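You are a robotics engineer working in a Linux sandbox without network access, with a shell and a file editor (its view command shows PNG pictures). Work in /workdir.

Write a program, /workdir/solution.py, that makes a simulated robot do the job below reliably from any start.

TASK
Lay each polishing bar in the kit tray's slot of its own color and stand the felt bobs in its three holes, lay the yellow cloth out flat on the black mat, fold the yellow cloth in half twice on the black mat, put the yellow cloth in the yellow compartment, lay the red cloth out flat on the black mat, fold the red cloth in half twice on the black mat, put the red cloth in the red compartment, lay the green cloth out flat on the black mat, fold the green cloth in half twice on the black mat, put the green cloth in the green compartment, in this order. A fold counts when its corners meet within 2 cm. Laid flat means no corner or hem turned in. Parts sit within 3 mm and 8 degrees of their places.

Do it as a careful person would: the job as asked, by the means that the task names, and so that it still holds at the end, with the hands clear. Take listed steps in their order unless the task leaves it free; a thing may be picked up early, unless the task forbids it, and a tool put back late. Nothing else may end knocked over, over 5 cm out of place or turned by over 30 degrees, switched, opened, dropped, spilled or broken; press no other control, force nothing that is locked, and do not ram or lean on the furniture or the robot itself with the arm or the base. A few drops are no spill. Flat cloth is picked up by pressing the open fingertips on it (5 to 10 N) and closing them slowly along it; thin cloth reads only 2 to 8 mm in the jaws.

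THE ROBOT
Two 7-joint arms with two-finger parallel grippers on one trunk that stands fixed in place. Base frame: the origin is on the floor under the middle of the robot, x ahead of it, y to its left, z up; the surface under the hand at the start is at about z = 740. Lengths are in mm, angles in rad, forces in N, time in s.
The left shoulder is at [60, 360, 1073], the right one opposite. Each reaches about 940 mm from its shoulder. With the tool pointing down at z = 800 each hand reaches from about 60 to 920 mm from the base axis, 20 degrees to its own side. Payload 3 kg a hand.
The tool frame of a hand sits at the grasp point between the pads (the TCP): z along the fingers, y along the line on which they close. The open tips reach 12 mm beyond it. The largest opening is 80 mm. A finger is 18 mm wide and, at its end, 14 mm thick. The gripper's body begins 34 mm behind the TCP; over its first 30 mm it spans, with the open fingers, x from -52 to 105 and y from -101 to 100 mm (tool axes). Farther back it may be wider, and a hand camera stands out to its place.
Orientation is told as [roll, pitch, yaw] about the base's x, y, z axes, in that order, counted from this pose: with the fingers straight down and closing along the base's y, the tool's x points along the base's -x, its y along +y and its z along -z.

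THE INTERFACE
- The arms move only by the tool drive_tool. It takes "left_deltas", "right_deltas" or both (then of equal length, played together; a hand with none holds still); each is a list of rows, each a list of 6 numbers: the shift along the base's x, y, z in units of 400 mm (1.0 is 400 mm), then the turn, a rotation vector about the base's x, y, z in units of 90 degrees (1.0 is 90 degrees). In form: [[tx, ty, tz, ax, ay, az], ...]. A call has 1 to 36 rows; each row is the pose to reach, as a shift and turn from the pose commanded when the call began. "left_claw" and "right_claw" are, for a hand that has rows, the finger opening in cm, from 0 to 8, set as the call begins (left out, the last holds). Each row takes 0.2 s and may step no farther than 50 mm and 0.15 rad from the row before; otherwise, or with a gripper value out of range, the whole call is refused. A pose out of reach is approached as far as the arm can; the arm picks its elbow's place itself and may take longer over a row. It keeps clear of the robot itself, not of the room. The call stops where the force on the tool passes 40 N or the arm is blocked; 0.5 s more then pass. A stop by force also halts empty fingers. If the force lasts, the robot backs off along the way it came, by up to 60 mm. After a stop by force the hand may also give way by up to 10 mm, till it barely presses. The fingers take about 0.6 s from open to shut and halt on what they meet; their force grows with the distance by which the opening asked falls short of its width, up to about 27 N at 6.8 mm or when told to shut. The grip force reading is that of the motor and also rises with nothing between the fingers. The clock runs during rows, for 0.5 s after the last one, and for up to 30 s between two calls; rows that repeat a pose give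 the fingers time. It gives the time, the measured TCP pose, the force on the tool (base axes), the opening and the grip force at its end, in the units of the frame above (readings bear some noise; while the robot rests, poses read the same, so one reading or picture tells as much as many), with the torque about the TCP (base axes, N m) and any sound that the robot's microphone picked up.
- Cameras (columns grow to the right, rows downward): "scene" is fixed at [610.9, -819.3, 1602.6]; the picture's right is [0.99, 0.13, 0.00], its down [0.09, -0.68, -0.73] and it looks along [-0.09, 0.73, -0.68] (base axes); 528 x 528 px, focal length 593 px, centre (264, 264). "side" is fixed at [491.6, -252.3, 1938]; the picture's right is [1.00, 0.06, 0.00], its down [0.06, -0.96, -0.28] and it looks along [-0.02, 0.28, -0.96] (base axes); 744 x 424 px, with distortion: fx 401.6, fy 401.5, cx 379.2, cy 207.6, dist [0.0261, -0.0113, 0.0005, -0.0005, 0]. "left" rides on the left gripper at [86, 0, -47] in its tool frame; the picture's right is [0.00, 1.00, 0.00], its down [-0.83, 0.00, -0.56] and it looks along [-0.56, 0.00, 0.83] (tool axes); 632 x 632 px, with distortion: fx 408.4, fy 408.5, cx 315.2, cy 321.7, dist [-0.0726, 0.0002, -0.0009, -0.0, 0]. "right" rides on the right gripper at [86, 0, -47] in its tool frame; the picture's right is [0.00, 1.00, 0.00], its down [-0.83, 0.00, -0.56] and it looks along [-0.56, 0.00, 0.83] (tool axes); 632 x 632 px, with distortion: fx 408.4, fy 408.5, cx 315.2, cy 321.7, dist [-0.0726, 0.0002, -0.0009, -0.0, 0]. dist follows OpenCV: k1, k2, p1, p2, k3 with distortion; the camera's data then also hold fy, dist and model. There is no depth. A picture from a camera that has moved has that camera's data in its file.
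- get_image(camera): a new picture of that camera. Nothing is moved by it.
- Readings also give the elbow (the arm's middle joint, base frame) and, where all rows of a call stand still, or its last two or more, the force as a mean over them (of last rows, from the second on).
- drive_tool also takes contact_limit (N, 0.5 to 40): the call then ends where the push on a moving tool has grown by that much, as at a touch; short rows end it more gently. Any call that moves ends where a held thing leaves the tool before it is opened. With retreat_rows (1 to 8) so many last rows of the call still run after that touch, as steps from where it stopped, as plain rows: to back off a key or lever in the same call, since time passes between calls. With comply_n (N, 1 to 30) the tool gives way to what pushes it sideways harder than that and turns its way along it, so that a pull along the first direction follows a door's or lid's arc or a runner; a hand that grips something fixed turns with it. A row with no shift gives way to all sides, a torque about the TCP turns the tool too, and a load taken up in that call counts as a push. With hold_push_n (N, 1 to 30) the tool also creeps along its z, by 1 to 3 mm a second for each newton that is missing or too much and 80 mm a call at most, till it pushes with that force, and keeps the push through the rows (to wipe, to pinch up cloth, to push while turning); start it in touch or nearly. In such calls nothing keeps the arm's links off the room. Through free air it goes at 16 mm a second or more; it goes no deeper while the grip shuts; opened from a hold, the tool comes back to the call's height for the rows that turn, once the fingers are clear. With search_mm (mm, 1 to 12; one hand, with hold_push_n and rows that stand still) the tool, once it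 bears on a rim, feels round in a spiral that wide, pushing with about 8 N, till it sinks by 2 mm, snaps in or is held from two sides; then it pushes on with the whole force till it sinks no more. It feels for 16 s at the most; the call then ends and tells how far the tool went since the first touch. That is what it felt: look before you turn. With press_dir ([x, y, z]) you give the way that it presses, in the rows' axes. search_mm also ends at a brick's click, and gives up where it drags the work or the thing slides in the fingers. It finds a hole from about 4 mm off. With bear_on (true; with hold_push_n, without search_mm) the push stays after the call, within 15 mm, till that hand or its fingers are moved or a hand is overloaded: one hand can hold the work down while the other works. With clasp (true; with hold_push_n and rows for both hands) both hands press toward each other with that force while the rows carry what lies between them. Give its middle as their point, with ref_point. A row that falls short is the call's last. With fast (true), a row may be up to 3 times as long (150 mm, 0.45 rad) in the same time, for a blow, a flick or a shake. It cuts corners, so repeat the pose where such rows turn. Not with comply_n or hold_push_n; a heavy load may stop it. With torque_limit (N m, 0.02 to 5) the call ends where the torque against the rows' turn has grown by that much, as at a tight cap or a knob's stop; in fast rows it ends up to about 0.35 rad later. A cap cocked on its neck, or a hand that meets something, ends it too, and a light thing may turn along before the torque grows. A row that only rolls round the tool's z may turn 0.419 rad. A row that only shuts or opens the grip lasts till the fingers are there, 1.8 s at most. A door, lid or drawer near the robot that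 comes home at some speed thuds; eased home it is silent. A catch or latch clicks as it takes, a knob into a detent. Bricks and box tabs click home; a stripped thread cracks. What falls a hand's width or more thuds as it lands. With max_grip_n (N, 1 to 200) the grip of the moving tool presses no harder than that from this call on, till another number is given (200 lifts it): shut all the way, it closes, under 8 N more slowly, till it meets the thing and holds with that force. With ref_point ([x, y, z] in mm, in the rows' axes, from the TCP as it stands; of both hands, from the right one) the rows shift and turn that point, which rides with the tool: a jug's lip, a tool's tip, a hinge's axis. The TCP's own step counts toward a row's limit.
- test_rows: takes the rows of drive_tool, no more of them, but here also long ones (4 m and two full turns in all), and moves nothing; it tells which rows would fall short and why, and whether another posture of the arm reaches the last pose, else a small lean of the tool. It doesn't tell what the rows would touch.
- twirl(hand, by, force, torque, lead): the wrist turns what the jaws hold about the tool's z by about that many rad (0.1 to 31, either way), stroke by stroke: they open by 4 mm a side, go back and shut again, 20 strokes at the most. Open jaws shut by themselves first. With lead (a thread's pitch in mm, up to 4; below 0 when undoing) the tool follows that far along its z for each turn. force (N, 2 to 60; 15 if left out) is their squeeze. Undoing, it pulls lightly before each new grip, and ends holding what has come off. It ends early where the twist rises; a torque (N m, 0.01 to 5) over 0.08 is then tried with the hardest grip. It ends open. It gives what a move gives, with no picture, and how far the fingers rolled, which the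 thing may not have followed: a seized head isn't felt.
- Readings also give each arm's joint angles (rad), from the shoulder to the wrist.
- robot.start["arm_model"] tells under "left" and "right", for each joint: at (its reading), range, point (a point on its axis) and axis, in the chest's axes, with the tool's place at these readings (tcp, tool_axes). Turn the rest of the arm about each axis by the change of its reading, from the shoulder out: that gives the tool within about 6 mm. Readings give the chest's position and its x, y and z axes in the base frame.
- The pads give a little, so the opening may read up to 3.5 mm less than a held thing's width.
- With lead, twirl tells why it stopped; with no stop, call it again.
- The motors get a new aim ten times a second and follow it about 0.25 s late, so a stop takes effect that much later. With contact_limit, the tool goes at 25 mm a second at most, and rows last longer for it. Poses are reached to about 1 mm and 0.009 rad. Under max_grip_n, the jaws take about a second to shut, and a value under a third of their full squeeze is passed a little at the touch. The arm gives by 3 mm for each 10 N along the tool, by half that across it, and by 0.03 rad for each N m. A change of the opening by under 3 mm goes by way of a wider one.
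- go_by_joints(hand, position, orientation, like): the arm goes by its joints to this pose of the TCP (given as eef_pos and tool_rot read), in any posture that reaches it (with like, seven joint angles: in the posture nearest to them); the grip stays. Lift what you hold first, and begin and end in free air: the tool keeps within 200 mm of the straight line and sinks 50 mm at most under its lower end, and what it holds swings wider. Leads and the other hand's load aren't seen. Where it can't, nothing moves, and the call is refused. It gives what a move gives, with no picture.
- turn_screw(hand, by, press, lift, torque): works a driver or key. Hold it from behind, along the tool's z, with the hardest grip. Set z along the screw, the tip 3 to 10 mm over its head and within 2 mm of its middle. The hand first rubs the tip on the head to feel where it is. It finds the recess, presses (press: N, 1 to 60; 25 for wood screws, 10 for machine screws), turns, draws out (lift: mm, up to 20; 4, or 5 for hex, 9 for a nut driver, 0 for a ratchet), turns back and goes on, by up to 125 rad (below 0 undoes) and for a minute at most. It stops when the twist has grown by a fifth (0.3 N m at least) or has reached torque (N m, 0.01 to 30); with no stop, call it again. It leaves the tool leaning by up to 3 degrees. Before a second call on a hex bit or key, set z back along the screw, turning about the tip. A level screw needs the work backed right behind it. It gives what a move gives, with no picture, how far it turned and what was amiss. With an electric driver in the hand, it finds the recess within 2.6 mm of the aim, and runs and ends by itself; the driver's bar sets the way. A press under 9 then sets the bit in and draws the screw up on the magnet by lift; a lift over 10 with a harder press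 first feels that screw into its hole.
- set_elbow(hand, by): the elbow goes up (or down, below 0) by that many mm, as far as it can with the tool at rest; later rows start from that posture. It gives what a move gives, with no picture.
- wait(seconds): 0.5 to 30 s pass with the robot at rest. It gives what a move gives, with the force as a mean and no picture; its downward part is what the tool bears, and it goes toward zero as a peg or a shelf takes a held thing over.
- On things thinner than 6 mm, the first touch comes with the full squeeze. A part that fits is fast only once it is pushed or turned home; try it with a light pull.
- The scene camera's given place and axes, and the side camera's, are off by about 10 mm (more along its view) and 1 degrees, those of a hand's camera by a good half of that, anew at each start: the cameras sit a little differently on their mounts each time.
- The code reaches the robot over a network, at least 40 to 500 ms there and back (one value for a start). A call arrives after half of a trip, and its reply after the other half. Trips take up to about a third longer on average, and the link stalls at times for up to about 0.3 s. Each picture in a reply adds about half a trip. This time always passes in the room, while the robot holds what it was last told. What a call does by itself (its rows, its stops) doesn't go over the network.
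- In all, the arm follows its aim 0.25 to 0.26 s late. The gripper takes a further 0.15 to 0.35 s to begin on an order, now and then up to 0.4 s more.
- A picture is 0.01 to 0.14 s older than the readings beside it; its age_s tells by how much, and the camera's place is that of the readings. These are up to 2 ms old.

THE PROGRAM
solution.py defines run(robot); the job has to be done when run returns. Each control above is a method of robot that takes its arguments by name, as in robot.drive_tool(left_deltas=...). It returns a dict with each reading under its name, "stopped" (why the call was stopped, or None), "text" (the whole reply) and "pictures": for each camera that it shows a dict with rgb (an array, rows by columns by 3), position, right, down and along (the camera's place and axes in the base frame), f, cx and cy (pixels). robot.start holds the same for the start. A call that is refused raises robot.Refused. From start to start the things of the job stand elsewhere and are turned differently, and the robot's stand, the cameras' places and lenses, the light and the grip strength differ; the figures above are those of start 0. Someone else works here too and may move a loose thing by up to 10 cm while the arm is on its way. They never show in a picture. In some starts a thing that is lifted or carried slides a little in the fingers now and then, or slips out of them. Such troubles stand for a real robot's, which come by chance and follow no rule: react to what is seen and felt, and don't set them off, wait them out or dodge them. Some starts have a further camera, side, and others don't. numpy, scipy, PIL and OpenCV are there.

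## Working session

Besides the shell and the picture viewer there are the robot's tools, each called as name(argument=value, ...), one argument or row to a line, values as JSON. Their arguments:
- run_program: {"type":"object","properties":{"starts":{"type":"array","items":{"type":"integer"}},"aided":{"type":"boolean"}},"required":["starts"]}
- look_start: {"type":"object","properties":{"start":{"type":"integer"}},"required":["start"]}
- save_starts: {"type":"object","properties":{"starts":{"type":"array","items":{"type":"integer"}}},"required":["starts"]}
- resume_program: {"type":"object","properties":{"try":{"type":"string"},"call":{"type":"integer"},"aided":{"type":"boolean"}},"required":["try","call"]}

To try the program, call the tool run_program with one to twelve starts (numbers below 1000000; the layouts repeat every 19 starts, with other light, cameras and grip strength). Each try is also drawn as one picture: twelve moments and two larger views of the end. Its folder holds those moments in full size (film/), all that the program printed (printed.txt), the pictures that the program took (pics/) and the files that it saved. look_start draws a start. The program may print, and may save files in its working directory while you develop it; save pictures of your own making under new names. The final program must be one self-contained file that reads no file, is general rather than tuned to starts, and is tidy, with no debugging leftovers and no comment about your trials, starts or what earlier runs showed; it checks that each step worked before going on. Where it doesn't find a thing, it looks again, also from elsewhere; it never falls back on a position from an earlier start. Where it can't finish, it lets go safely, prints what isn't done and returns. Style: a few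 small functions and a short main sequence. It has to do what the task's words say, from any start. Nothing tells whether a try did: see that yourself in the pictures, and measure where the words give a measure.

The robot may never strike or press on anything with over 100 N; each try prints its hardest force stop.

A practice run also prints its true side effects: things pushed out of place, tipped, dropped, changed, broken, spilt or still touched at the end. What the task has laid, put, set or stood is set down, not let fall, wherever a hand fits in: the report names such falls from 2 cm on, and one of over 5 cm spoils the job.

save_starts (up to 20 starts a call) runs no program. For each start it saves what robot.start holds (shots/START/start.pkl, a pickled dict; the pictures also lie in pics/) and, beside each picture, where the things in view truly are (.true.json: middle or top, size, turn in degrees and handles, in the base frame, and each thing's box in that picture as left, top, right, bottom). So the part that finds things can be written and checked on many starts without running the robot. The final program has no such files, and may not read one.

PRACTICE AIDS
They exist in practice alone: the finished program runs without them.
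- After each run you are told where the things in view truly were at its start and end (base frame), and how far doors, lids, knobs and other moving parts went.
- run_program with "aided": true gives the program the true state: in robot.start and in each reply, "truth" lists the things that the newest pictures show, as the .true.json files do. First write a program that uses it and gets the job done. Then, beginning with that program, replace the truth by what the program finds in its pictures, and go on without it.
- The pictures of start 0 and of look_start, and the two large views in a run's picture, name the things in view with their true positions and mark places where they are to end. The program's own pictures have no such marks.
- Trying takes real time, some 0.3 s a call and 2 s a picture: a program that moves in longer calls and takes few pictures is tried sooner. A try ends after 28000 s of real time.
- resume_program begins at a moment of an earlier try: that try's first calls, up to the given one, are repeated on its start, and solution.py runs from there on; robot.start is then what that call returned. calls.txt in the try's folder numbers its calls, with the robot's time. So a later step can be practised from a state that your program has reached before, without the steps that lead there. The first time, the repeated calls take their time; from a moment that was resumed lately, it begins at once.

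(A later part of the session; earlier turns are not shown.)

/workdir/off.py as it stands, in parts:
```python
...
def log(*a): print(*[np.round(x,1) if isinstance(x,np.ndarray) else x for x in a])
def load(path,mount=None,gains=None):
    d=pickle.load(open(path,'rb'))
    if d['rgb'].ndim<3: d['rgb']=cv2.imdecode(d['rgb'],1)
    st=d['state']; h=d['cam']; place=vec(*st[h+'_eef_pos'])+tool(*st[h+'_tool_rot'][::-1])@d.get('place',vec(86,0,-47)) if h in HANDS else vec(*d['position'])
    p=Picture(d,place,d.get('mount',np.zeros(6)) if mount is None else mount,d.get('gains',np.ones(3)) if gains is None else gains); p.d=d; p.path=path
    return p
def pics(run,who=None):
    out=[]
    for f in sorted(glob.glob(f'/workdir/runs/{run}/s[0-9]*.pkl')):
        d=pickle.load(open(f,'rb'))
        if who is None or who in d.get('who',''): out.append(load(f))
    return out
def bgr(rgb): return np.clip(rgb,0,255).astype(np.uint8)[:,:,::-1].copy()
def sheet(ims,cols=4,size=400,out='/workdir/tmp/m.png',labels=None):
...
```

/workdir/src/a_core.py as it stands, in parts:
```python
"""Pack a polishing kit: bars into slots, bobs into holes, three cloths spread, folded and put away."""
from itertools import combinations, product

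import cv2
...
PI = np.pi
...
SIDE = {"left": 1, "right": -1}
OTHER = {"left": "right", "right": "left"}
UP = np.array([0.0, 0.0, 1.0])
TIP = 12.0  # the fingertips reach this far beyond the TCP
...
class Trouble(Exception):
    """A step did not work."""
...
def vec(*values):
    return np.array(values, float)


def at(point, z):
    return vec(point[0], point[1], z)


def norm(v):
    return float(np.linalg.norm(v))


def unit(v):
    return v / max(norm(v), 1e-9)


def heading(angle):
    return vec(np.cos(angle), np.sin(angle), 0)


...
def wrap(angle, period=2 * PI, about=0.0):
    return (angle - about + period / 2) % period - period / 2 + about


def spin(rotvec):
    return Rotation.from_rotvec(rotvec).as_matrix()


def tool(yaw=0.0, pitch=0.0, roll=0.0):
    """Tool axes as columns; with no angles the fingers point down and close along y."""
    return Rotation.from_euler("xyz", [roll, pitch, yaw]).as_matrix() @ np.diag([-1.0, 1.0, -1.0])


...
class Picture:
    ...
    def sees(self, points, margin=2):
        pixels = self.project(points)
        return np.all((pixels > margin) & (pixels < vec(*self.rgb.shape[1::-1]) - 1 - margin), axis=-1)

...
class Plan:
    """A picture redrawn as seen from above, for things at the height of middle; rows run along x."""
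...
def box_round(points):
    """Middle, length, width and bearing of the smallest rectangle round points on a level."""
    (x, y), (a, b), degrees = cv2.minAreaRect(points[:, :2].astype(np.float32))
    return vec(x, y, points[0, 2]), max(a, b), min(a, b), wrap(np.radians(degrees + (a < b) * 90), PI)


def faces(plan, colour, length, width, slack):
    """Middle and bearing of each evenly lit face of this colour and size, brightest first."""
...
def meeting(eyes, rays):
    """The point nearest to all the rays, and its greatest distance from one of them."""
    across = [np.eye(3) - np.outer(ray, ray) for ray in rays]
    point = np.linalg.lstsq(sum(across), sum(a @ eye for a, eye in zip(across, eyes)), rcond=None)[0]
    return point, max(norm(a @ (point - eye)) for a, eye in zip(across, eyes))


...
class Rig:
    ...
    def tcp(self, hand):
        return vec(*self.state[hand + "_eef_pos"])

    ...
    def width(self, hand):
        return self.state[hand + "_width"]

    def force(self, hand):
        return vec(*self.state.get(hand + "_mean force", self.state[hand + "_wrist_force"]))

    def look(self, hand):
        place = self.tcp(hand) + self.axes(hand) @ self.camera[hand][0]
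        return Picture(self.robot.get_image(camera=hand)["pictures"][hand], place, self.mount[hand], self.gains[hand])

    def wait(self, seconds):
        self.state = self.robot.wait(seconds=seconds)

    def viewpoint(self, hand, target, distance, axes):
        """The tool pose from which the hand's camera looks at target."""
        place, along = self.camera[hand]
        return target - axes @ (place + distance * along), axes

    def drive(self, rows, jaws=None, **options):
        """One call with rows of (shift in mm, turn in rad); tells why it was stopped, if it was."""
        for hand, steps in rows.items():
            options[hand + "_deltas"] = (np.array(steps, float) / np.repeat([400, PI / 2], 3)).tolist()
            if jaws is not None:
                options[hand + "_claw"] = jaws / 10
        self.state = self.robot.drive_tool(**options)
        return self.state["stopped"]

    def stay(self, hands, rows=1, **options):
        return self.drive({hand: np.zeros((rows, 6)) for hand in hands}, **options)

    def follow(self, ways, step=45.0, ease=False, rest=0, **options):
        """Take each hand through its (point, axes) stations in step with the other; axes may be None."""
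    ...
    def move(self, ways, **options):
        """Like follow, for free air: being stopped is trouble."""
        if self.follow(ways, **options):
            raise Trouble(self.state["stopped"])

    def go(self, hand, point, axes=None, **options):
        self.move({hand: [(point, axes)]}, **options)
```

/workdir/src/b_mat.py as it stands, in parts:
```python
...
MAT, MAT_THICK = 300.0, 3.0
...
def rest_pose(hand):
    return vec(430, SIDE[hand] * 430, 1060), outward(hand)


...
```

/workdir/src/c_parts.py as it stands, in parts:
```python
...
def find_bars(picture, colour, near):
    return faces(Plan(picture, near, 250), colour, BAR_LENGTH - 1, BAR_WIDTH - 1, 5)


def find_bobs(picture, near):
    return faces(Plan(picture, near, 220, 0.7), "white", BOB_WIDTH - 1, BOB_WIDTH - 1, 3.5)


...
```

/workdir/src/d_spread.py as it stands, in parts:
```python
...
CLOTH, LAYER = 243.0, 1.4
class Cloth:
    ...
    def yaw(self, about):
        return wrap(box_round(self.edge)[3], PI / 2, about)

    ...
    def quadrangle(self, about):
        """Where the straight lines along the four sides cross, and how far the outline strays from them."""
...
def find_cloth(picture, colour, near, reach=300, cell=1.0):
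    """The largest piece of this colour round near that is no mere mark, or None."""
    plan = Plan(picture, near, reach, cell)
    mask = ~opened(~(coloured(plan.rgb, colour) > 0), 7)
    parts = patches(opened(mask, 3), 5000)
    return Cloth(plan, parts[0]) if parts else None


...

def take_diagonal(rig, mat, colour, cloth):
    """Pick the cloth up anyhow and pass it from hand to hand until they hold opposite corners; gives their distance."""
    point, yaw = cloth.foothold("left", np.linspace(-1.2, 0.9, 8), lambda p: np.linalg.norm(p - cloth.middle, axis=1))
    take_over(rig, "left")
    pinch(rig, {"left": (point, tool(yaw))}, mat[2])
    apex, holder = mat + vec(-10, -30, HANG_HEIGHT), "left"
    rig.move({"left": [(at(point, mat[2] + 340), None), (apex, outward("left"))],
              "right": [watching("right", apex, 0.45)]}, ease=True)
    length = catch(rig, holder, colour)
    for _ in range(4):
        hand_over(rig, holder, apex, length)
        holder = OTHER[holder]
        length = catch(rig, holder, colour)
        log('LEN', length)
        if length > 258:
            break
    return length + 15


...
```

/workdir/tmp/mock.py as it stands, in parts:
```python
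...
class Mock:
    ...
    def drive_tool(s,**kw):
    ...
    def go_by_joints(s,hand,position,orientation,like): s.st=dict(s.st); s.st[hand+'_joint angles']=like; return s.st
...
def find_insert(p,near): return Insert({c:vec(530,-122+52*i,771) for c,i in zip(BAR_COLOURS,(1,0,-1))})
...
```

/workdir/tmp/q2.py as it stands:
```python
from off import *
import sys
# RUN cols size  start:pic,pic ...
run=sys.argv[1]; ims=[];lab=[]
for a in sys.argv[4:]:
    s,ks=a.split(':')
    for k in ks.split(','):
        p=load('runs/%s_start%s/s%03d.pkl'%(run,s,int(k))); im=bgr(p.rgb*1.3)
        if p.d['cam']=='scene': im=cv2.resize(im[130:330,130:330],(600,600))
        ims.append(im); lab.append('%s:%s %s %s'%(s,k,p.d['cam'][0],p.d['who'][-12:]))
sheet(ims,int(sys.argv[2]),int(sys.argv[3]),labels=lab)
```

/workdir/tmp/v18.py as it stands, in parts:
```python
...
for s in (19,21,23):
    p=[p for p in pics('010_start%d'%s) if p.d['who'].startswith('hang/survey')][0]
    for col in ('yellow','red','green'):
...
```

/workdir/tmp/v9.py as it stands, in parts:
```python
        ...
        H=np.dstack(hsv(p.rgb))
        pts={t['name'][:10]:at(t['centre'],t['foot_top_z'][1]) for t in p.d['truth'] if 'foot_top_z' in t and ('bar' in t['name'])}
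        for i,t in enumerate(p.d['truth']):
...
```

```bash
cd /workdir; cat > tmp/t3.py <<'E'
from off import *
for s in (19,21,22,23,24,33,34,35,36,37):
    o=[]
    for p in pics('010_start%d'%s):
        w=p.d['who']
        if not w.startswith('parts') or not p.d['truth']: continue
        T=p.d['truth']
        if w.endswith('survey'):
            for t in T:
                if 'centre' not in t or t.get('tilt',0)>1: continue
                top=at(vec(*t['centre']),t.get('foot_top_z',[0,0])[1])
                if 'polishing bar' in t['name'] and top[2]<766 and p.d['cam']=='left' and p.sees(top,60):
                    F=find_bars(p,t['name'].split()[0],top); F=[f for f in F if norm(f[0]-top)<15]
                    o.append(t['name'][:2]+(str(np.round((F[0][0]-top)[:2],1).tolist()) if F else 'X'))
                if 'bob' in t['name'] and top[2]<800 and p.d['cam']=='right' and p.sees(top,60):
                    F=find_bobs(p,top); F=[f for f in F if norm(f[0]-top)<15]
                    o.append('o'+(str(np.round((F[0][0]-top)[:2],1).tolist()) if F else 'X'))
        tr=[t for t in T if 'tray' in t['name']]
        if tr and (w=='parts'):
            m=at(vec(*tr[0]['centre'])+vec(83,83,0),774); i=find_insert(p,m)
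            if i: o.append('I'+p.d['cam'][0]+str(np.round((i.middle-m)[:2],1).tolist()))
    print(s,' '.join(o).replace(', ',','))
E
./py tmp/t3.py; grep -h "^mat" runs/010_start*/log.txt
```

```text
19 o[-2.5,0.3] o[-2.3,0.1] o[-2.7,0.1] wh[-1.4,-0.4] br[-1.6,0.3] bl[-1.7,-1.0] Il[0.1,-0.1] Il[0.1,-0.1] br[-0.8,0.4] bl[-0.7,-0.5] Il[-0.2,-0.1] Il[0.1,0.2] Il[0.6,-0.5] bl[-1.7,-1.1] Il[0.1,-0.0] Il[0.2,-0.7] o[-2.3,0.5] o[-2.3,0.5] o[-1.6,-0.2] Ir[0.2,-0.0] o[-2.1,0.3] o[-2.3,-0.2]
21 o[-1.6,-0.5] o[-1.6,-0.2] wh[-0.9,-0.5] br[-1.1,0.1] bl[-1.8,-1.1] wh[-1.2,0.1] br[-1.4,0.6] bl[-2.1,-0.5] Il[0.7,-0.3] Il[0.4,0.0] Il[0.4,0.3] wh[-0.9,0.1] bl[-1.5,-0.6] o[-1.6,-0.9] o[-1.6,-0.2] o[-2.3,-0.9] o[-1.5,-0.5] o[-1.2,0.2] o[-2.1,-0.4] o[-1.6,-0.2] o[-2.3,-0.6]
22 o[-2.5,-0.1] o[-2.7,0.9] o[-2.0,0.9] wh[-1.3,0.2] br[-1.2,-0.3] bl[-1.6,-1.1] wh[-0.7,0.2] br[-1.0,-0.2] bl[-1.1,-1.0] wh[-0.5,0.4] br[-0.8,-0.1] bl[-1.0,-0.9] Il[0.7,0.1] Il[0.6,0.3] o[-2.9,0.0] o[-3.3,1.2] o[-2.7,1.2] Ir[0.2,0.3] o[-3.0,0.5] o[-2.1,-0.4]
23 o[-1.8,0.7] o[-2.0,0.9] o[-2.0,1.2] wh[-1.0,-0.3] br[-1.0,-0.4] bl[-0.6,-0.7] Il[0.1,0.5] Il[-0.0,1.1] br[-1.8,-0.2] bl[-1.3,-0.5] Il[-0.3,0.6] Il[0.2,1.0] Il[0.3,0.1] bl[-1.4,-0.5] Il[0.3,-0.0] Il[0.3,0.5] o[-1.6,0.5] o[-2.0,0.1] o[-1.6,0.9] o[-1.6,0.5] o[-2.0,0.5] o[-1.8,1.1] o[-1.6,0.5] o[-2.0,0.5] o[-2.0,1.2]
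24 o[-1.6,-0.2] o[-2.0,0.2] o[-2.0,-0.2] wh[-0.7,-0.3] br[-0.8,0.1] bl[-0.4,-0.5] wh[-0.8,0.2] br[-1.0,0.3] bl[-0.6,-0.2] Il[0.4,0.3] Il[0.3,0.5] Il[0.7,0.2] wh[-0.6,-0.2] bl[-0.4,-0.6] o[-1.2,-0.2] o[-0.9,-0.2] o[-1.2,-0.2] Ir[0.7,-0.1] o[-2.0,-0.2] o[-2.0,-0.2] Ir[0.6,0.0] o[-2.0,0.1] Ir[0.6,-0.3]
33 o[0.2,-1.2] o[-0.9,-1.2] o[-0.9,-1.2] wh[-0.9,-0.7] br[-0.7,0.1] bl[-1.2,-0.8] Il[0.6,0.1] Il[0.6,0.8] br[-0.7,0.1] bl[-0.9,-0.4] Il[1.2,0.6] Il[0.6,0.7] Il[1.1,1.1] bl[-1.0,-0.1] o[-0.2,-0.9] o[-0.4,-0.4] o[-0.5,-0.6] Ir[1.1,0.5] o[-0.5,-0.2] o[-0.2,0.2] Ir[1.2,0.7] o[-0.2,-0.9] Ir[0.5,-0.2]
34 o[-0.5,1.2] o[-1.2,1.2] o[-0.5,1.2] wh[-0.2,-0.5] br[-0.0,-0.3] bl[-0.3,-0.3] wh[-0.2,-0.3] br[0.0,0.0] bl[-0.3,0.1] Il[0.4,0.3] Il[0.5,0.3] Il[0.7,-0.1] wh[-0.1,-0.1] bl[-0.3,0.1] o[-0.2,1.2] o[-0.2,1.2] o[-0.2,1.2] o[-0.2,1.2] o[-0.5,1.2] o[-1.2,1.2] o[-0.5,0.8] o[-0.6,0.9] o[-0.9,1.2]
35 o[-1.1,-0.1] o[-0.9,0.5] o[-1.2,0.5] wh[0.4,-0.8] br[1.1,-0.8] bl[0.5,-0.5] wh[-0.3,-0.4] br[0.0,-0.1] bl[-0.5,-0.5] wh[0.2,0.5] br[0.9,-0.1] bl[0.0,0.0] o[-1.6,0.1] o[-0.5,0.5] o[-1.2,0.5] Ir[0.7,0.4] o[-1.2,-0.2] o[-1.5,0.0] Ir[1.0,0.7] o[-1.2,0.5]
36 o[-2.0,-0.9] o[-2.0,-0.2] o[-2.0,-0.9] wh[-1.2,-0.9] br[-1.2,-0.9] bl[-1.2,-1.5] wh[-1.5,-0.2] br[-1.5,-0.1] bl[-1.4,-0.7] wh[-1.2,-0.3] br[-1.4,-0.2] bl[-1.2,-0.5] Il[-0.0,0.3] o[-1.2,-1.6] o[-1.2,-0.2] o[-1.2,-0.9] o[-2.0,-0.9] o[-2.1,-0.0] o[-2.0,-0.6] o[-2.0,-0.9] o[-1.2,0.1] o[-1.5,-0.3]
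37 o[-2.0,-0.6] o[-2.0,0.1] o[-1.2,-0.5] wh[-1.7,-1.1] br[-1.0,-0.5] bl[-0.6,-0.5] wh[-2.4,-1.0] br[-1.3,-0.7] bl[-1.1,-0.6] Il[-0.0,0.3] Il[0.1,0.3] Il[-0.4,0.5] wh[-1.4,-0.9] bl[-0.5,-0.4] Il[-0.2,0.5] Il[-0.6,-0.0] o[-1.2,-0.2] o[-1.6,0.5] o[-0.9,0.1] Ir[-0.5,0.2] o[-1.2,0.1] o[-2.3,-0.5] Ir[-0.8,0.3] o[-1.6,-0.5] Ir[-0.2,0.3]
mat [479.7,130.1,742.2] 0.03
mat [480.1,129.9,742.3] -0.07
mat [480.1,130.0,742.1] 0.02
mat [479.7,130.2,742.1] -0.02
mat [479.9,130.4,742.1] 0.01
mat [480.2,130.0,741.7] -0.01
mat [480.2,130.2,742.4] -0.05
mat [480.5,129.9,741.8] -0.15
mat [430.3,180.0,742.5] 0.01
mat [480.2,130.2,742.5] -0.02
mat [529.9,179.7,742.4] -0.15
mat [479.8,129.9,742.4] -0.08
```

```bash
cd /workdir; grep "pic " runs/010_start23/log.txt | head -32 | tr '\n' ';'; ./py tmp/q2.py 010 4 400 23:11,12,13,14,15,23,24,25
```

```text
  pic 1 left calibrate/find_mat;  pic 2 left calibrate;  pic 3 left calibrate;  pic 4 left calibrate;  pic 5 left calibrate;  pic 6 right calibrate;  pic 7 right calibrate;  pic 8 right calibrate;  pic 9 right calibrate;  pic 10 right parts/survey;  pic 11 left parts/survey;  pic 12 left parts/pick_up;  pic 13 left parts;  pic 14 left parts;  pic 15 left parts;  pic 16 left parts/survey;  pic 17 left parts/pick_up;  pic 18 left parts;  pic 19 left parts;  pic 20 left parts;  pic 21 left parts/survey;  pic 22 left parts/pick_up;  pic 23 left parts;  pic 24 left parts;  pic 25 left parts;  pic 26 right parts/survey;  pic 27 right parts/pick_up;  pic 28 right parts/survey;  pic 29 right parts/pick_up;  pic 30 right parts/survey;  pic 31 right parts/pick_up;  pic 32 left hang/survey;
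```

View /workdir/tmp/m.png

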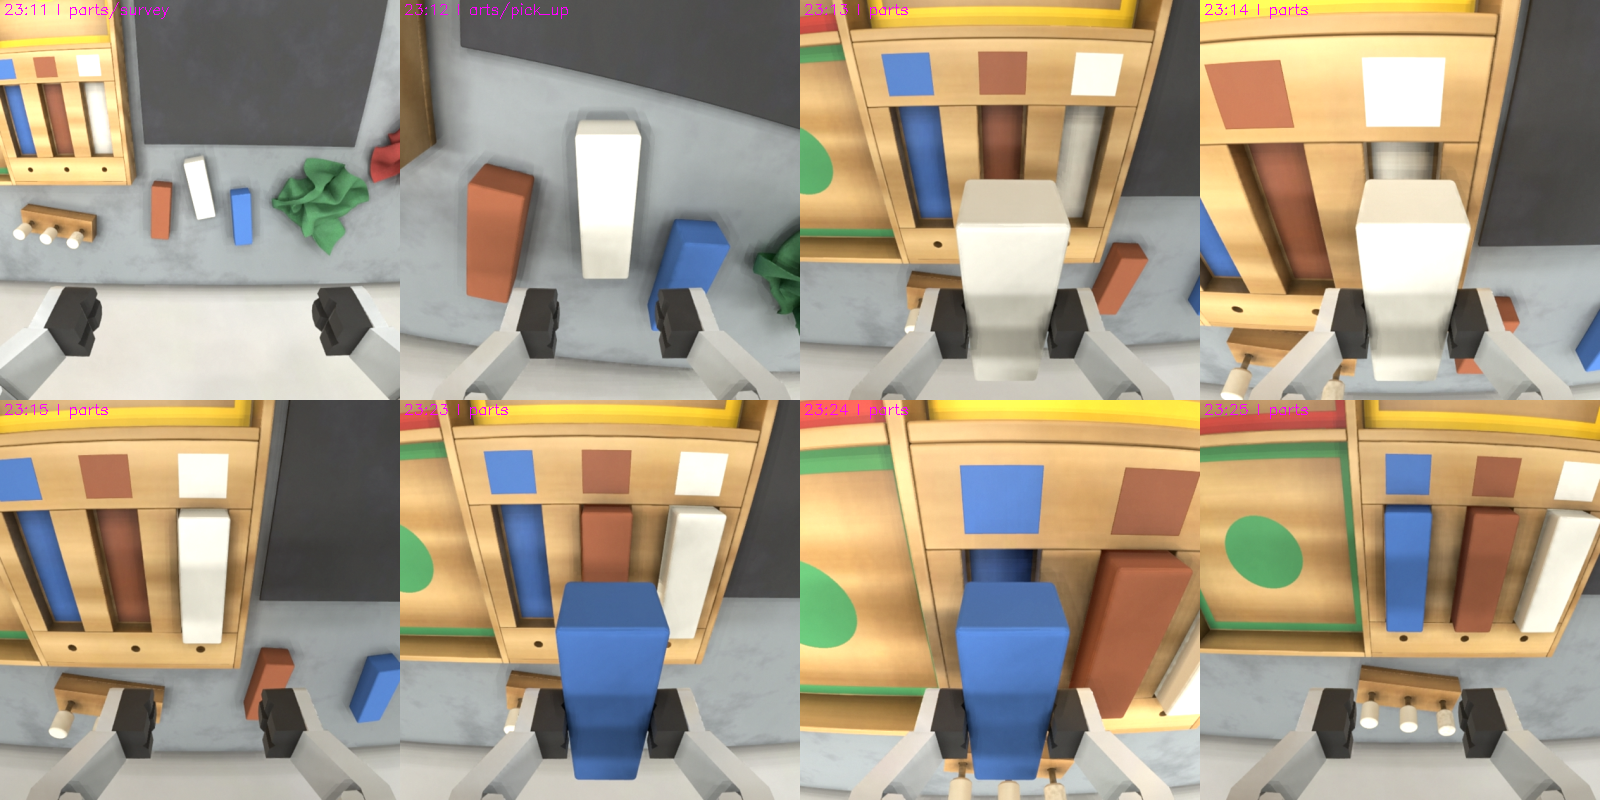

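```bash
cd /workdir; cat > tmp/c1.py <<'E'
from off import *
import sys
run=sys.argv[1]; ims=[];lab=[]
for a in sys.argv[2:]:
    s,k=a.split(':'); p=load('runs/%s_start%s/s%03d.pkl'%(run,s,int(k))); c=None
    for col in('yellow','red','green'):
        d=find_cloth(p,col,vec(480,130,744.4),220)
        if d and (c is None or d.area>c.area): c=d
    Q,_=c.quadrangle(0); m=np.median(c.plan.rgb[c.mask].max(axis=1))
    for q in Q:
        pl=Plan(p,q+unit(c.middle-q)*30,35,.3); im=np.clip((pl.rgb/m)**1.8*200,0,255); ims.append(bgr(im)[::-1,::-1].copy()); lab.append('%s %.1f'%(a,np.linalg.norm(c.edge-q,axis=1).min()))
sheet(ims,8,190,labels=lab)
E
./py tmp/c1.py 019 1:21 3:21 4:35 5:24 6:29 8:21 2:21 10:21 9:21 17:21 2>&1 | tail -3
```

```text
(no output)
```

View /workdir/tmp/m.png

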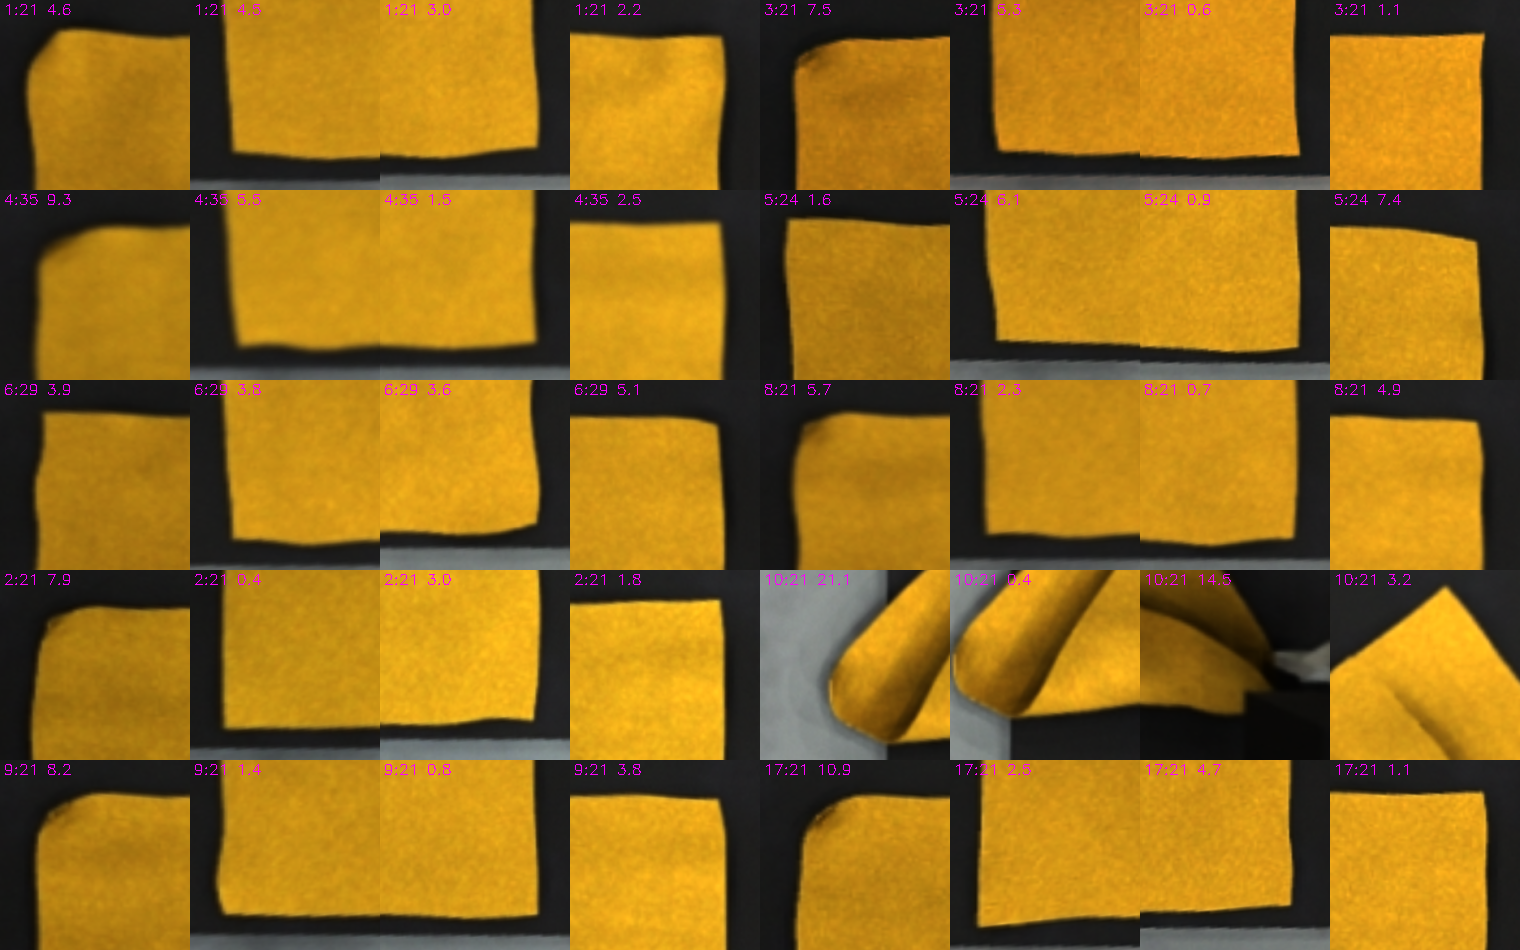

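```bash
cd /workdir; grep -h "left the tool" runs/01[46789]_start*/log.txt runs/013_start*/log.txt | awk '{w=""; for(i=1;i<=NF;i++) if($i ~ /^w[0-9]/) w=w" "$i; print $2,w}' | sed 's/^take_diagonal/td/' | awk '{a[$1]=a[$1]" |"$2" "$3} END{for(k in a) print k,substr(a[k],1,170)}'; grep -h "TROUBLE" runs/01[6789]_start*/log.txt | cut -c1-70 | sort | uniq -c; grep -A6 "SIDE right" runs/018_start17/log.txt | cut -c1-200 | head -9
cat > tmp/t4.py <<'E'
from off import *
def blunt(c):
    o=[]
    for side in range(4):
        out=heading(c.yaw(0)+PI/4+side*PI/2); d=c.edge@out; o.append(np.ptp(c.edge[d>d.max()-4]@np.cross(UP,out)))
    return np.array(o)
for a in '1:21 3:21 4:35 5:24 6:29 8:21 2:21 9:21 17:21'.split():
    s,k=a.split(':'); p=load('runs/019_start%s/s%03d.pkl'%(s,int(k))); c=find_cloth(p,'yellow',vec(480,130,744.4),250); log(a,blunt(c),round(c.area/CLOTH**2,3))
# wall
p=load('runs/010_start23/s011.pkl'); pl=Plan(p,vec(760,60,740),200); g=pl.rgb.mean(axis=2)[:,180:220].mean(axis=1); log(g[290:360:3].round())
E
./py tmp/t4.py
```

```text
open_up  |w0.1 w1.9
fold2/lift  |w3.6 w1.5
stopped  | 
stow  |w34.9  |w13.9  |w51.8  |w33.9  |w37.7  |w34.9  |w6.8  |w42.8  |w33.9  |w16.3  |w15.5  |w8.6  |w30.4  |w9.6  |w23.3  |w6.7  |w16.1  |w13.1  |w12.7  |w22.1  |w24.8  |w29.
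open_up/pinch/close  |w9.0 
fold2/pinch/lift  |w0.1 
td/catch  |w1.6 
relay/pinch  |w0.0  |w0.0 w0.1 |w0.1  |w0.0 w0.3
open_up/pinch  |w0.2 
lay_flat/lay/pull_taut  |w0.4 
relay/pinch/close  |w8.2 w7.0 |w16.4 w9.0
      4 TROUBLE stopped in row 1 (left hand): the arm was blocked (arm near th
      1 TROUBLE stopped in row 1 (left hand): the force on the tool passed its
      1 TROUBLE stopped in row 10 (left hand): the arm was blocked (arm near t
      1 TROUBLE stopped in row 13 (left hand): the held thing left the tool; t
      1 TROUBLE stopped in row 2 (right hand): the arm was blocked (hand on th
      1 TROUBLE stopped in row 9 (right hand): the force on the tool passed it
      3 TROUBLE the fingers missed the cloth
      3 TROUBLE the fingers missed the hanging cloth
      1 TROUBLE the hands do not get to the cloth
1:21 [22.1 11.3 11.5 12.7] 1.001
3:21 [19.1 11.3  9.7  8.7] 1.009
4:35 [18.4 12.7 11.3 11.3] 1.008
5:24 [11.3 10.2 11.4 12.7] 0.996
6:29 [10.6 11.3 12.7 12.9] 1.007
8:21 [16.8  9.9 12.  12.7] 1.009
2:21 [18.  11.2 11.3 11.3] 1.017
9:21 [20.8 12.9 10.8 12.7] 1.013
17:21 [24.   9.9  9.9 11.1] 1.006
[143. 142. 142. 142. 141. 140. 139. 139. 140. 140. 139. 137. 132. 127.
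 122. 111. 103. 109. 118. 130. 136. 144. 152. 155.]
```

```bash
cd /workdir; grep -B1 "TROUBLE" runs/01[6789]_start*/log.txt | grep -v "^--" | cut -c6-235 | grep -v "missed" | grep -v PINCH | head -40; grep -h -A5 "SIDE right" runs/018_start{0,15,2}/log.txt | cut -c1-150
```

```text
016_start1/log.txt-t169 take_diagonal/catch n3 l[474.8,275.7,1010.9] F[0,0,0] w70.1 g0 
016_start10/log.txt-t165 lay_flat/pinch/touch n5 l[568.5,241.9,855.0] F[-1,0,0] w32.0 g4 r[422.7,174.2,846.2] F[0,1,0] w23.1 g4 stopped in row 1 (left hand): the arm was blocked (arm near the other arm); the commanded pose is no l
016_start10/log.txt:TROUBLE stopped in row 1 (left hand): the arm was blocked (arm near the other arm); the commanded pose is now the measured one
016_start15/log.txt-t195 lay_flat/pinch/touch n5 l[507.3,284.6,862.1] F[0,-1,1] w31.5 g3 r[377.6,213.0,858.5] F[0,0,-1] w23.0 g4 stopped in row 1 (left hand): the arm was blocked (arm near the other arm); the commanded pose is no 
016_start15/log.txt:TROUBLE stopped in row 1 (left hand): the arm was blocked (arm near the other arm); the commanded pose is now the measured one
016_start4/log.txt-t184 lay_flat/pinch/touch n5 l[561.2,227.6,838.2] F[0,0,1] w11.8 g1 r[422.0,167.7,825.1] F[1,-1,0] w48.0 g1 stopped in row 1 (left hand): the arm was blocked (arm near the other arm); the commanded pose is no le
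016_start4/log.txt:TROUBLE stopped in row 1 (left hand): the arm was blocked (arm near the other arm); the commanded pose is now the measured one
016_start4/log.txt-t240 lay_flat/pinch/touch n3 l[494.6,231.2,822.8] F[0,-1,1] w53.7 g0 r[386.4,180.0,818.3] F[-1,0,0] w53.7 g0 stopped in row 2 (right hand): the arm was blocked (hand on the other arm); the commanded pose is no l
016_start4/log.txt:TROUBLE stopped in row 2 (right hand): the arm was blocked (hand on the other arm); the commanded pose is now the measured one
016_start6/log.txt-t171 take_diagonal/catch n3 r[463.1,-105.2,1079.8] F[0,0,-1] w69.9 g0 
016_start6/log.txt-t384 lay_flat/pinch/touch n3 l[475.0,227.0,815.7] F[0,0,-1] w41.6 g1 r[375.3,181.5,803.1] F[0,0,1] w18.8 g4 stopped in row 1 (left hand): the arm was blocked (arm near the other arm); the commanded pose is no le
016_start6/log.txt:TROUBLE stopped in row 1 (left hand): the arm was blocked (arm near the other arm); the commanded pose is now the measured one
016_start9/log.txt-t177 take_diagonal/catch n3 l[468.5,271.1,987.9] F[-1,0,0] w69.3 g0 
016_start9/log.txt-t421 lay_flat/pinch/touch n13 l[488.7,226.5,867.1] F[-2,0,3] w47.6 g0 r[394.2,149.6,867.5] F[-1,0,-2] w47.4 g0 stopped in row 10 (left hand): the arm was blocked (arm near the other arm); the commanded pose is n
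016_start9/log.txt:TROUBLE stopped in row 10 (left hand): the arm was blocked (arm near the other arm); the commanded pose is now the measured one
018_start15/log.txt-t193 open_up/pinch/touch n6 l[352.6,292.7,828.0] F[-1,1,0] w47.7 g0  left hand out of reach, approached as far as the arm can: row 2 (row 2: joint 6, 7 at its end (1 is at the shoulder); short by 12.0 mm and 0.
018_start15/log.txt:TROUBLE the hands do not get to the cloth
018_start15/log.txt-t227 take_diagonal/catch/lowest_tip n16 r[454.5,-145.4,791.3] F[0,-1,2] w79.7 g0 stopped in row 9 (right hand): the force on the tool passed its limit at 40 N (the readings are from
018_start15/log.txt:TROUBLE stopped in row 9 (right hand): the force on the tool passed its limit at 40 N (the readings are from after the stop); the commanded pose is now the measured one
018_start6/log.txt-t196 lay_flat/pinch/lift n1 r[560.6,34.3,765.2] F[1,0,0] w0.1 g19 
019_start15/log.txt-t146 open_up/lay/hang n20 l[515.3,190.4,757.2] F[-1,0,0] w2.5 g8 r[373.9,54.4,760.8] F[1,0,1] w2.2 g15 stopped in row 1 (left hand): the force on the tool passed its limit at 40 N (the readings are from 
019_start15/log.txt:TROUBLE stopped in row 1 (left hand): the force on the tool passed its limit at 40 N (the readings are from after the stop); the commanded pose is now the measured one
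019_start15/log.txt-t223 open_up n16 l[548.6,310.7,1061.2] F[0,0,-1] w0.1 g28 r[547.9,73.1,1113.8] F[2,-1,-1] w1.9 g36 stopped in row 13 (left hand): the held thing left the tool; the commanded pose is now the measured 
019_start15/log.txt:TROUBLE stopped in row 13 (left hand): the held thing left the tool; the commanded pose is now the measured one
019_start17/log.txt-t263 lay_anew/pinch/lift n1 l[426.7,274.9,767.2] F[1,0,-1] w0.6 g0 
019_start9/log.txt-t287 lay_anew/pinch/lift n1 l[376.5,225.3,769.4] F[0,0,0] w0.0 g11 
```

```bash
cd /workdir; for f in runs/01[6789]_start*/log.txt; do grep -m1 -h REFINE $f; done | tr '\n' ' '; grep -h CLAMP runs/019_start*/log.txt | tr '\n' ';'; cat > tmp/t5.py <<'E'
from off import *
for s in (19,23,33,37,24,20,30):
    p=[p for p in pics('010_start%d'%s) if p.d['who']=='parts/survey' and p.d['cam']=='right'][1]
    o=[]
    for t in p.d['truth']:
        if 'polishing bar' in t['name']:
            top=at(vec(*t['centre']),t['foot_top_z'][1]); o.append('|%s %s t%d'%(t['name'][:2],top.astype(int).tolist(),t['tilt']))
            for z in (764,790):
                o.append(str([np.round(f[0][:2]).astype(int).tolist() for f in find_bars(p,t['name'].split()[0],vec(660,-60,z))]))
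    print(s,' '.join(o).replace(', ',','))
E
./py tmp/t5.py
```

```text
REFINE -0.55 -0.03 REFINE -1.01 0.01 REFINE 0.38 -0.01 REFINE -0.18 -0.06 REFINE -0.38 0.02 REFINE -0.38 -0.02 REFINE -0.74 REFINE 0.00 REFINE 0.02 REFINE 0.23 REFINE -1.02 REFINE 0.71 REFINE 0.70 CLAMP 54 10 5.60 7.90;CLAMP 44 20 4.50 5.70;CLAMP 34 10 5.60 6.60;CLAMP 54 10 5.60 6.40;CLAMP 44 20 4.50 2.30;CLAMP 44 10 5.60 2.50;CLAMP 54 10 5.60 7.30;19 |wh [594,-70,787] t0 [[594,-68]] [[593,-70]] |br [594,-122,787] t0 [] [[593,-122]] |bl [594,-174,787] t0 [[593,-178]] [[593,-173]]
23 |wh [594,-69,787] t0 [[594,-66]] [[593,-70]] |br [594,-121,787] t0 [] [[593,-120]] |bl [594,-173,787] t0 [[594,-177]] [[593,-172]]
33 |wh [593,-69,787] t0 [[595,-66]] [[594,-70]] |br [594,-122,787] t0 [] [[595,-122]] |bl [728,134,764] t0 [[728,134]] [[718,117]]
37 |wh [728,70,764] t0 [[727,69],[594,-70]] [] |br [593,-121,787] t0 [] [[592,-121]] |bl [593,-174,787] t0 [[593,-178]] [[592,-173]]
24 |wh [717,60,764] t0 [[717,60],[594,-68]] [] |br [595,-121,798] t7 [] [[596,-122]] |bl [699,124,764] t0 [[698,124]] []
20 |wh [595,-88,798] t0 [] [[596,-87]] |br [593,-121,796] t27 [] [[594,-118]] |bl [594,-174,787] t0 [[594,-178]] [[593,-173]]
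30 |wh [594,-123,787] t0 [[594,-70]] [] |br [600,-127,811] t0 [] [] |bl [713,138,764] t0 [[713,138]] []
```

```bash
cd /workdir; mkdir -p old/v19 && cp src/* old/v19/
python3 - <<'E'
import re
p='src/a_core.py'; s=open(p).read()
s=s.replace('''from itertools import combinations, product
''','''from collections import namedtuple
from itertools import combinations, product
''')
s=s.replace('''    def force(self, hand):
        return vec(*self.state.get(hand + "_mean force", self.state[hand + "_wrist_force"]))

''','')
s=s.replace('''    def wait(self, seconds):
        self.state = self.robot.wait(seconds=seconds)

''','')
s=s.replace('''        self.state = self.robot.drive_tool(**options)
        return''','''        try:
            self.state = self.robot.drive_tool(**options)
        except self.robot.Refused as refusal:
            raise Trouble(f"a move was refused: {refusal}") from refusal
        return''')
open(p,'w').write(s)
E
cat > src/c_parts.py <<'E'


# ---------------------------------------------------------------- getting about

REST_JOINTS = vec(-0.1, -0.5, 0, 2.6, 0, 1.1, -1.7)
SURVEY = ((0, 0, 380), (0, 0, 480), (-60, 170, 450), (-60, -170, 450), (-200, 0, 450), (-100, -400, 450))  # dx, dy, distance


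def overreach(hand, point):
    """How far beyond the easy reach of an upright tool a point on the table lies."""
    return np.linalg.norm(point[..., :2] - vec(60, SIDE[hand] * 360), axis=-1) - 780


def park(rig, hand):
    """Send a hand to its rest and untwist its arm."""
    point, axes = rest_pose(hand)
    if norm(rig.tcp(hand) - point) > 10:
        rig.move({hand: [(at(rig.tcp(hand), max(rig.tcp(hand)[2], 900)), None), (point, axes)]})
    if np.abs(rig.state[hand + "_joint angles"] - REST_JOINTS).max() > 0.7:
        try:
            rig.state = rig.robot.go_by_joints(hand=hand, position=point.tolist(),
                                               orientation=[0, 0, -SIDE[hand] * PI / 2], like=REST_JOINTS.tolist())
        except rig.robot.Refused:
            print(f"the {hand} arm stays as it is bent")


def travel(rig, hand, point, axes, clear=890, **options):
    """Go there by way of a height that clears everything on the table."""
    here, way = rig.tcp(hand), []
    if norm((point - here)[:2]) > 30:
        way = [(at(end, clear), turned) for end, turned in ((here, None), (point, axes)) if end[2] < clear]
    rig.move({hand: way + [(point, axes)]}, **options)


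def lift(rig, hands, height):
    """Raise the hands, also where leaving the surface jolts them."""
    goals = {hand: [(rig.tcp(hand) + height * UP, None)] for hand in hands}
    for _ in range(3):
        if not rig.follow(goals, step=20):
            return


def survey(rig, hand, near, find, what):
    """Look for something from one place after another; find takes the picture and the point looked at."""
    park(rig, OTHER[hand])
    for dx, dy, distance in SURVEY:
        target = near + vec(dx, dy, 0)
        axes = tool(0, np.interp(target[0], [520, 720], [0.45, 0.1]))
        travel(rig, hand, *rig.viewpoint(hand, target, distance, axes), rest=1)
        found = find(rig.look(hand), target)
        if found:
            return found
    raise Trouble(f"{what} is not in sight")


# ---------------------------------------------------------------- bars and bobs

Kind = namedtuple("Kind", "hand length width height grip sink lift")  # grip: the TCP's depth below the top
BAR = Kind("left", 90.0, 28.0, 24.0, -1.5, 11.0, 45.0)
BOB = Kind("right", 18.0, 18.0, 52.0, 8.0, 20.0, 70.0)
BAR_COLOURS = ("blue", "brown", "white")
TRAY_HEIGHT, TRAY_FLOOR, BOB_TOP = 34.0, 6.0, 58.0
SLOT_PITCH, MARK_TO_SLOT, CELL = 52.0, 63.0, 166.0
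CELLS = {"yellow": (-1, 0), "red": (-1, -1), "green": (0, -1)}  # counted from the cell with the slots


class Tray:
    """The kit tray, known from the coloured mark before each slot."""

    def __init__(self, marks):
        self.yaw = wrap(box_round(np.array(list(marks.values())))[3] + PI / 2, PI)
        ahead, across, row = heading(self.yaw), heading(self.yaw + PI / 2), np.mean(list(marks.values()), axis=0)
        self.insert = row + MARK_TO_SLOT * ahead
        self.seats = {colour: self.insert + across * SLOT_PITCH * round((mark - row) @ across / SLOT_PITCH)
                      for colour, mark in marks.items()}
        self.seats.update({hole: self.insert + MARK_TO_SLOT * ahead + across * SLOT_PITCH * (hole - 1) for hole in range(3)})
        self.floors = {colour: self.insert + CELL * (i * ahead + j * across) + (TRAY_FLOOR - TRAY_HEIGHT) * UP
                       for colour, (i, j) in CELLS.items()}

    def offset(self, point):
        return (point - self.insert) @ spin(UP * self.yaw)

    def covers(self, point):
        return max(abs(self.offset(point)[:2] + CELL / 2)) < CELL + 5

    def seated(self, kind, seat, top):
        return norm(top - self.seats[seat] - (kind.height - kind.sink) * UP) < 4.5


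def see_tray(picture, near):
    plan = Plan(picture, near, 200, 0.6)
    for marks in product(*([middle for middle, _ in faces(plan, colour, 25, 21, 3.5)] for colour in BAR_COLOURS)):
        gaps = sorted(norm(a - b) for a, b in combinations(marks, 2))
        if np.allclose(gaps, vec(1, 1, 2) * SLOT_PITCH, atol=2.5):
            return Tray(dict(zip(BAR_COLOURS, marks)))
    return None


def find_tray(rig, hand, mat):
    return survey(rig, hand, mat + vec(110, -250, TRAY_HEIGHT - MAT_THICK), see_tray, "the tray")


def locate(rig, kind, colour, near, levels, wanted, what):
    """Top and bearing of the wanted parts, placed in space by two pictures; levels are the heights to try."""
    def tops(picture, target):
        return [face for z in levels for face in faces(Plan(picture, at(target, z), 250, 0.8), colour,
                                                       kind.length - 1, kind.width - 1, 3.2 + kind.length / 50)]

    def find(first, target):
        rig.go(kind.hand, rig.tcp(kind.hand) - vec(0, SIDE[kind.hand] * 130, 0), rest=1)
        second, found = rig.look(kind.hand), []
        for (a, yaw), (b, other_yaw) in product(tops(first, target), tops(second, target)):
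            top, miss = meeting([first.eye, second.eye], [unit(a - first.eye), unit(b - second.eye)])
            if miss < 2 and abs(top[2] - a[2]) < 18 and wanted(top):
                log('  SEEN', what, top, a, b, miss)
                found.append((top, (yaw + wrap(other_yaw, PI, yaw)) / 2))
        return sorted(found, key=lambda part: part[0][0])

    return survey(rig, kind.hand, near + vec(0, SIDE[kind.hand] * 65, 0), find, what)


def holds(rig, kind):
    return abs(rig.width(kind.hand) - kind.width + 2) < 4.5


def release(rig, kind):
    rig.stay([kind.hand], jaws=kind.width + 9)
    lift(rig, [kind.hand], 70)


def pick_up(rig, kind, top, yaw):
    """Close the fingers on the part whose top is there, leaning no more than the reach asks for."""
    hand, axes = kind.hand, tool(yaw, -np.clip(overreach(kind.hand, top) / 170, 0, 0.4))
    travel(rig, hand, top + (TIP + 9) * UP, axes, top[2] + 70, jaws=kind.width + 8, rest=2)
    rig.follow({hand: [(top - kind.grip * UP, axes)]}, contact_limit=6)
    if rig.tcp(hand)[2] < top[2] - kind.grip + 5:
        rig.stay([hand], jaws=0)
    if not holds(rig, kind):
        release(rig, kind)
        raise Trouble("the fingers missed the part")


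def lower_into(rig, kind, place, axes):
    """Lower the held part, whose foot is at the rim when the TCP is at place, and feel it in to its full depth."""
    hand = kind.hand
    for spiral in (4, 7, 12):
        rig.go(hand, place + 6 * UP, axes, step=25, rest=2)
        if not holds(rig, kind):
            raise Trouble("the part slipped out of the fingers")
        peek(rig, 'HELD')
        stopped = rig.follow({hand: [(place - (kind.sink + 6) * UP, axes)]}, contact_limit=3, step=4)
        log('  sunk', place - rig.tcp(hand))
        if stopped and rig.tcp(hand)[2] > place[2] - kind.sink + 2.5:
            rig.stay([hand], 2, hold_push_n=10, search_mm=spiral, press_dir=[0, 0, -1])
            log('  searched', spiral, place - rig.tcp(hand))
        if stopped and abs(rig.tcp(hand)[2] - place[2] + kind.sink) < 4:
            return
        rig.go(hand, at(rig.tcp(hand), place[2] + 6))
    raise Trouble("the part does not go in")


def transfer(rig, mat, tray, kind, top, yaw, seat):
    """Take the part at top to its seat in the tray; one that does not go in is put back."""
    hand = kind.hand
    pick_up(rig, kind, top, yaw)
    origin, first_axes = rig.tcp(hand), rig.axes(hand)
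    grip = (origin - top) @ spin(UP * yaw) + kind.height * UP
    try:
        lift(rig, [hand], kind.lift)
        over = tray.insert + vec(-8, 0, grip[2] + 38)
        rig.go(hand, over, spin(UP * (tray.yaw - yaw)) @ first_axes, step=35, ease=True, rest=1)
        tray = see_tray(rig.look(hand), tray.insert) or find_tray(rig, hand, mat)
        place, axes = tray.seats[seat] + spin(UP * tray.yaw) @ grip, spin(UP * (tray.yaw - yaw)) @ first_axes
        travel(rig, hand, place + 36 * UP, axes, over[2] - 5, step=35)
        lower_into(rig, kind, place, axes)
    except Trouble:
        if holds(rig, kind):
            travel(rig, hand, origin + 24 * UP, first_axes, rest=2)
            rig.follow({hand: [(origin - 2 * UP, first_axes)]}, contact_limit=4)
        raise
    finally:
        release(rig, kind)
        peek(rig, 'RESULT')


def lay_bar(rig, mat, colour):
    tray, table = find_tray(rig, "left", mat), mat[2] - MAT_THICK

    def no_slot_floor(top):
        return top[2] > tray.insert[2] or max(abs(tray.offset(top)[:2])) > CELL / 2

    top, yaw = locate(rig, BAR, colour, at(mat + vec(220, -90, 0), table + BAR.height),
                      (table + BAR.height, tray.insert[2] + 18), no_slot_floor, f"the {colour} bar")[0]
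    if not tray.seated(BAR, colour, top):
        transfer(rig, mat, tray, BAR, top, wrap(yaw, PI), colour)


def stand_bob(rig, mat, hole):
    tray, level = find_tray(rig, "right", mat), mat[2] - MAT_THICK + BOB_TOP

    def loose(top):
        return not any(tray.seated(BOB, other, top) for other in range(hole))

    bobs = locate(rig, BOB, "white", at(mat + vec(270, -240, 0), level), (level,), loose, "a felt bob")
    if not any(tray.seated(BOB, hole, top) for top, _ in bobs):
        transfer(rig, mat, tray, BOB, bobs[0][0], 0.0, hole)
E
```

```text
(no output)
```

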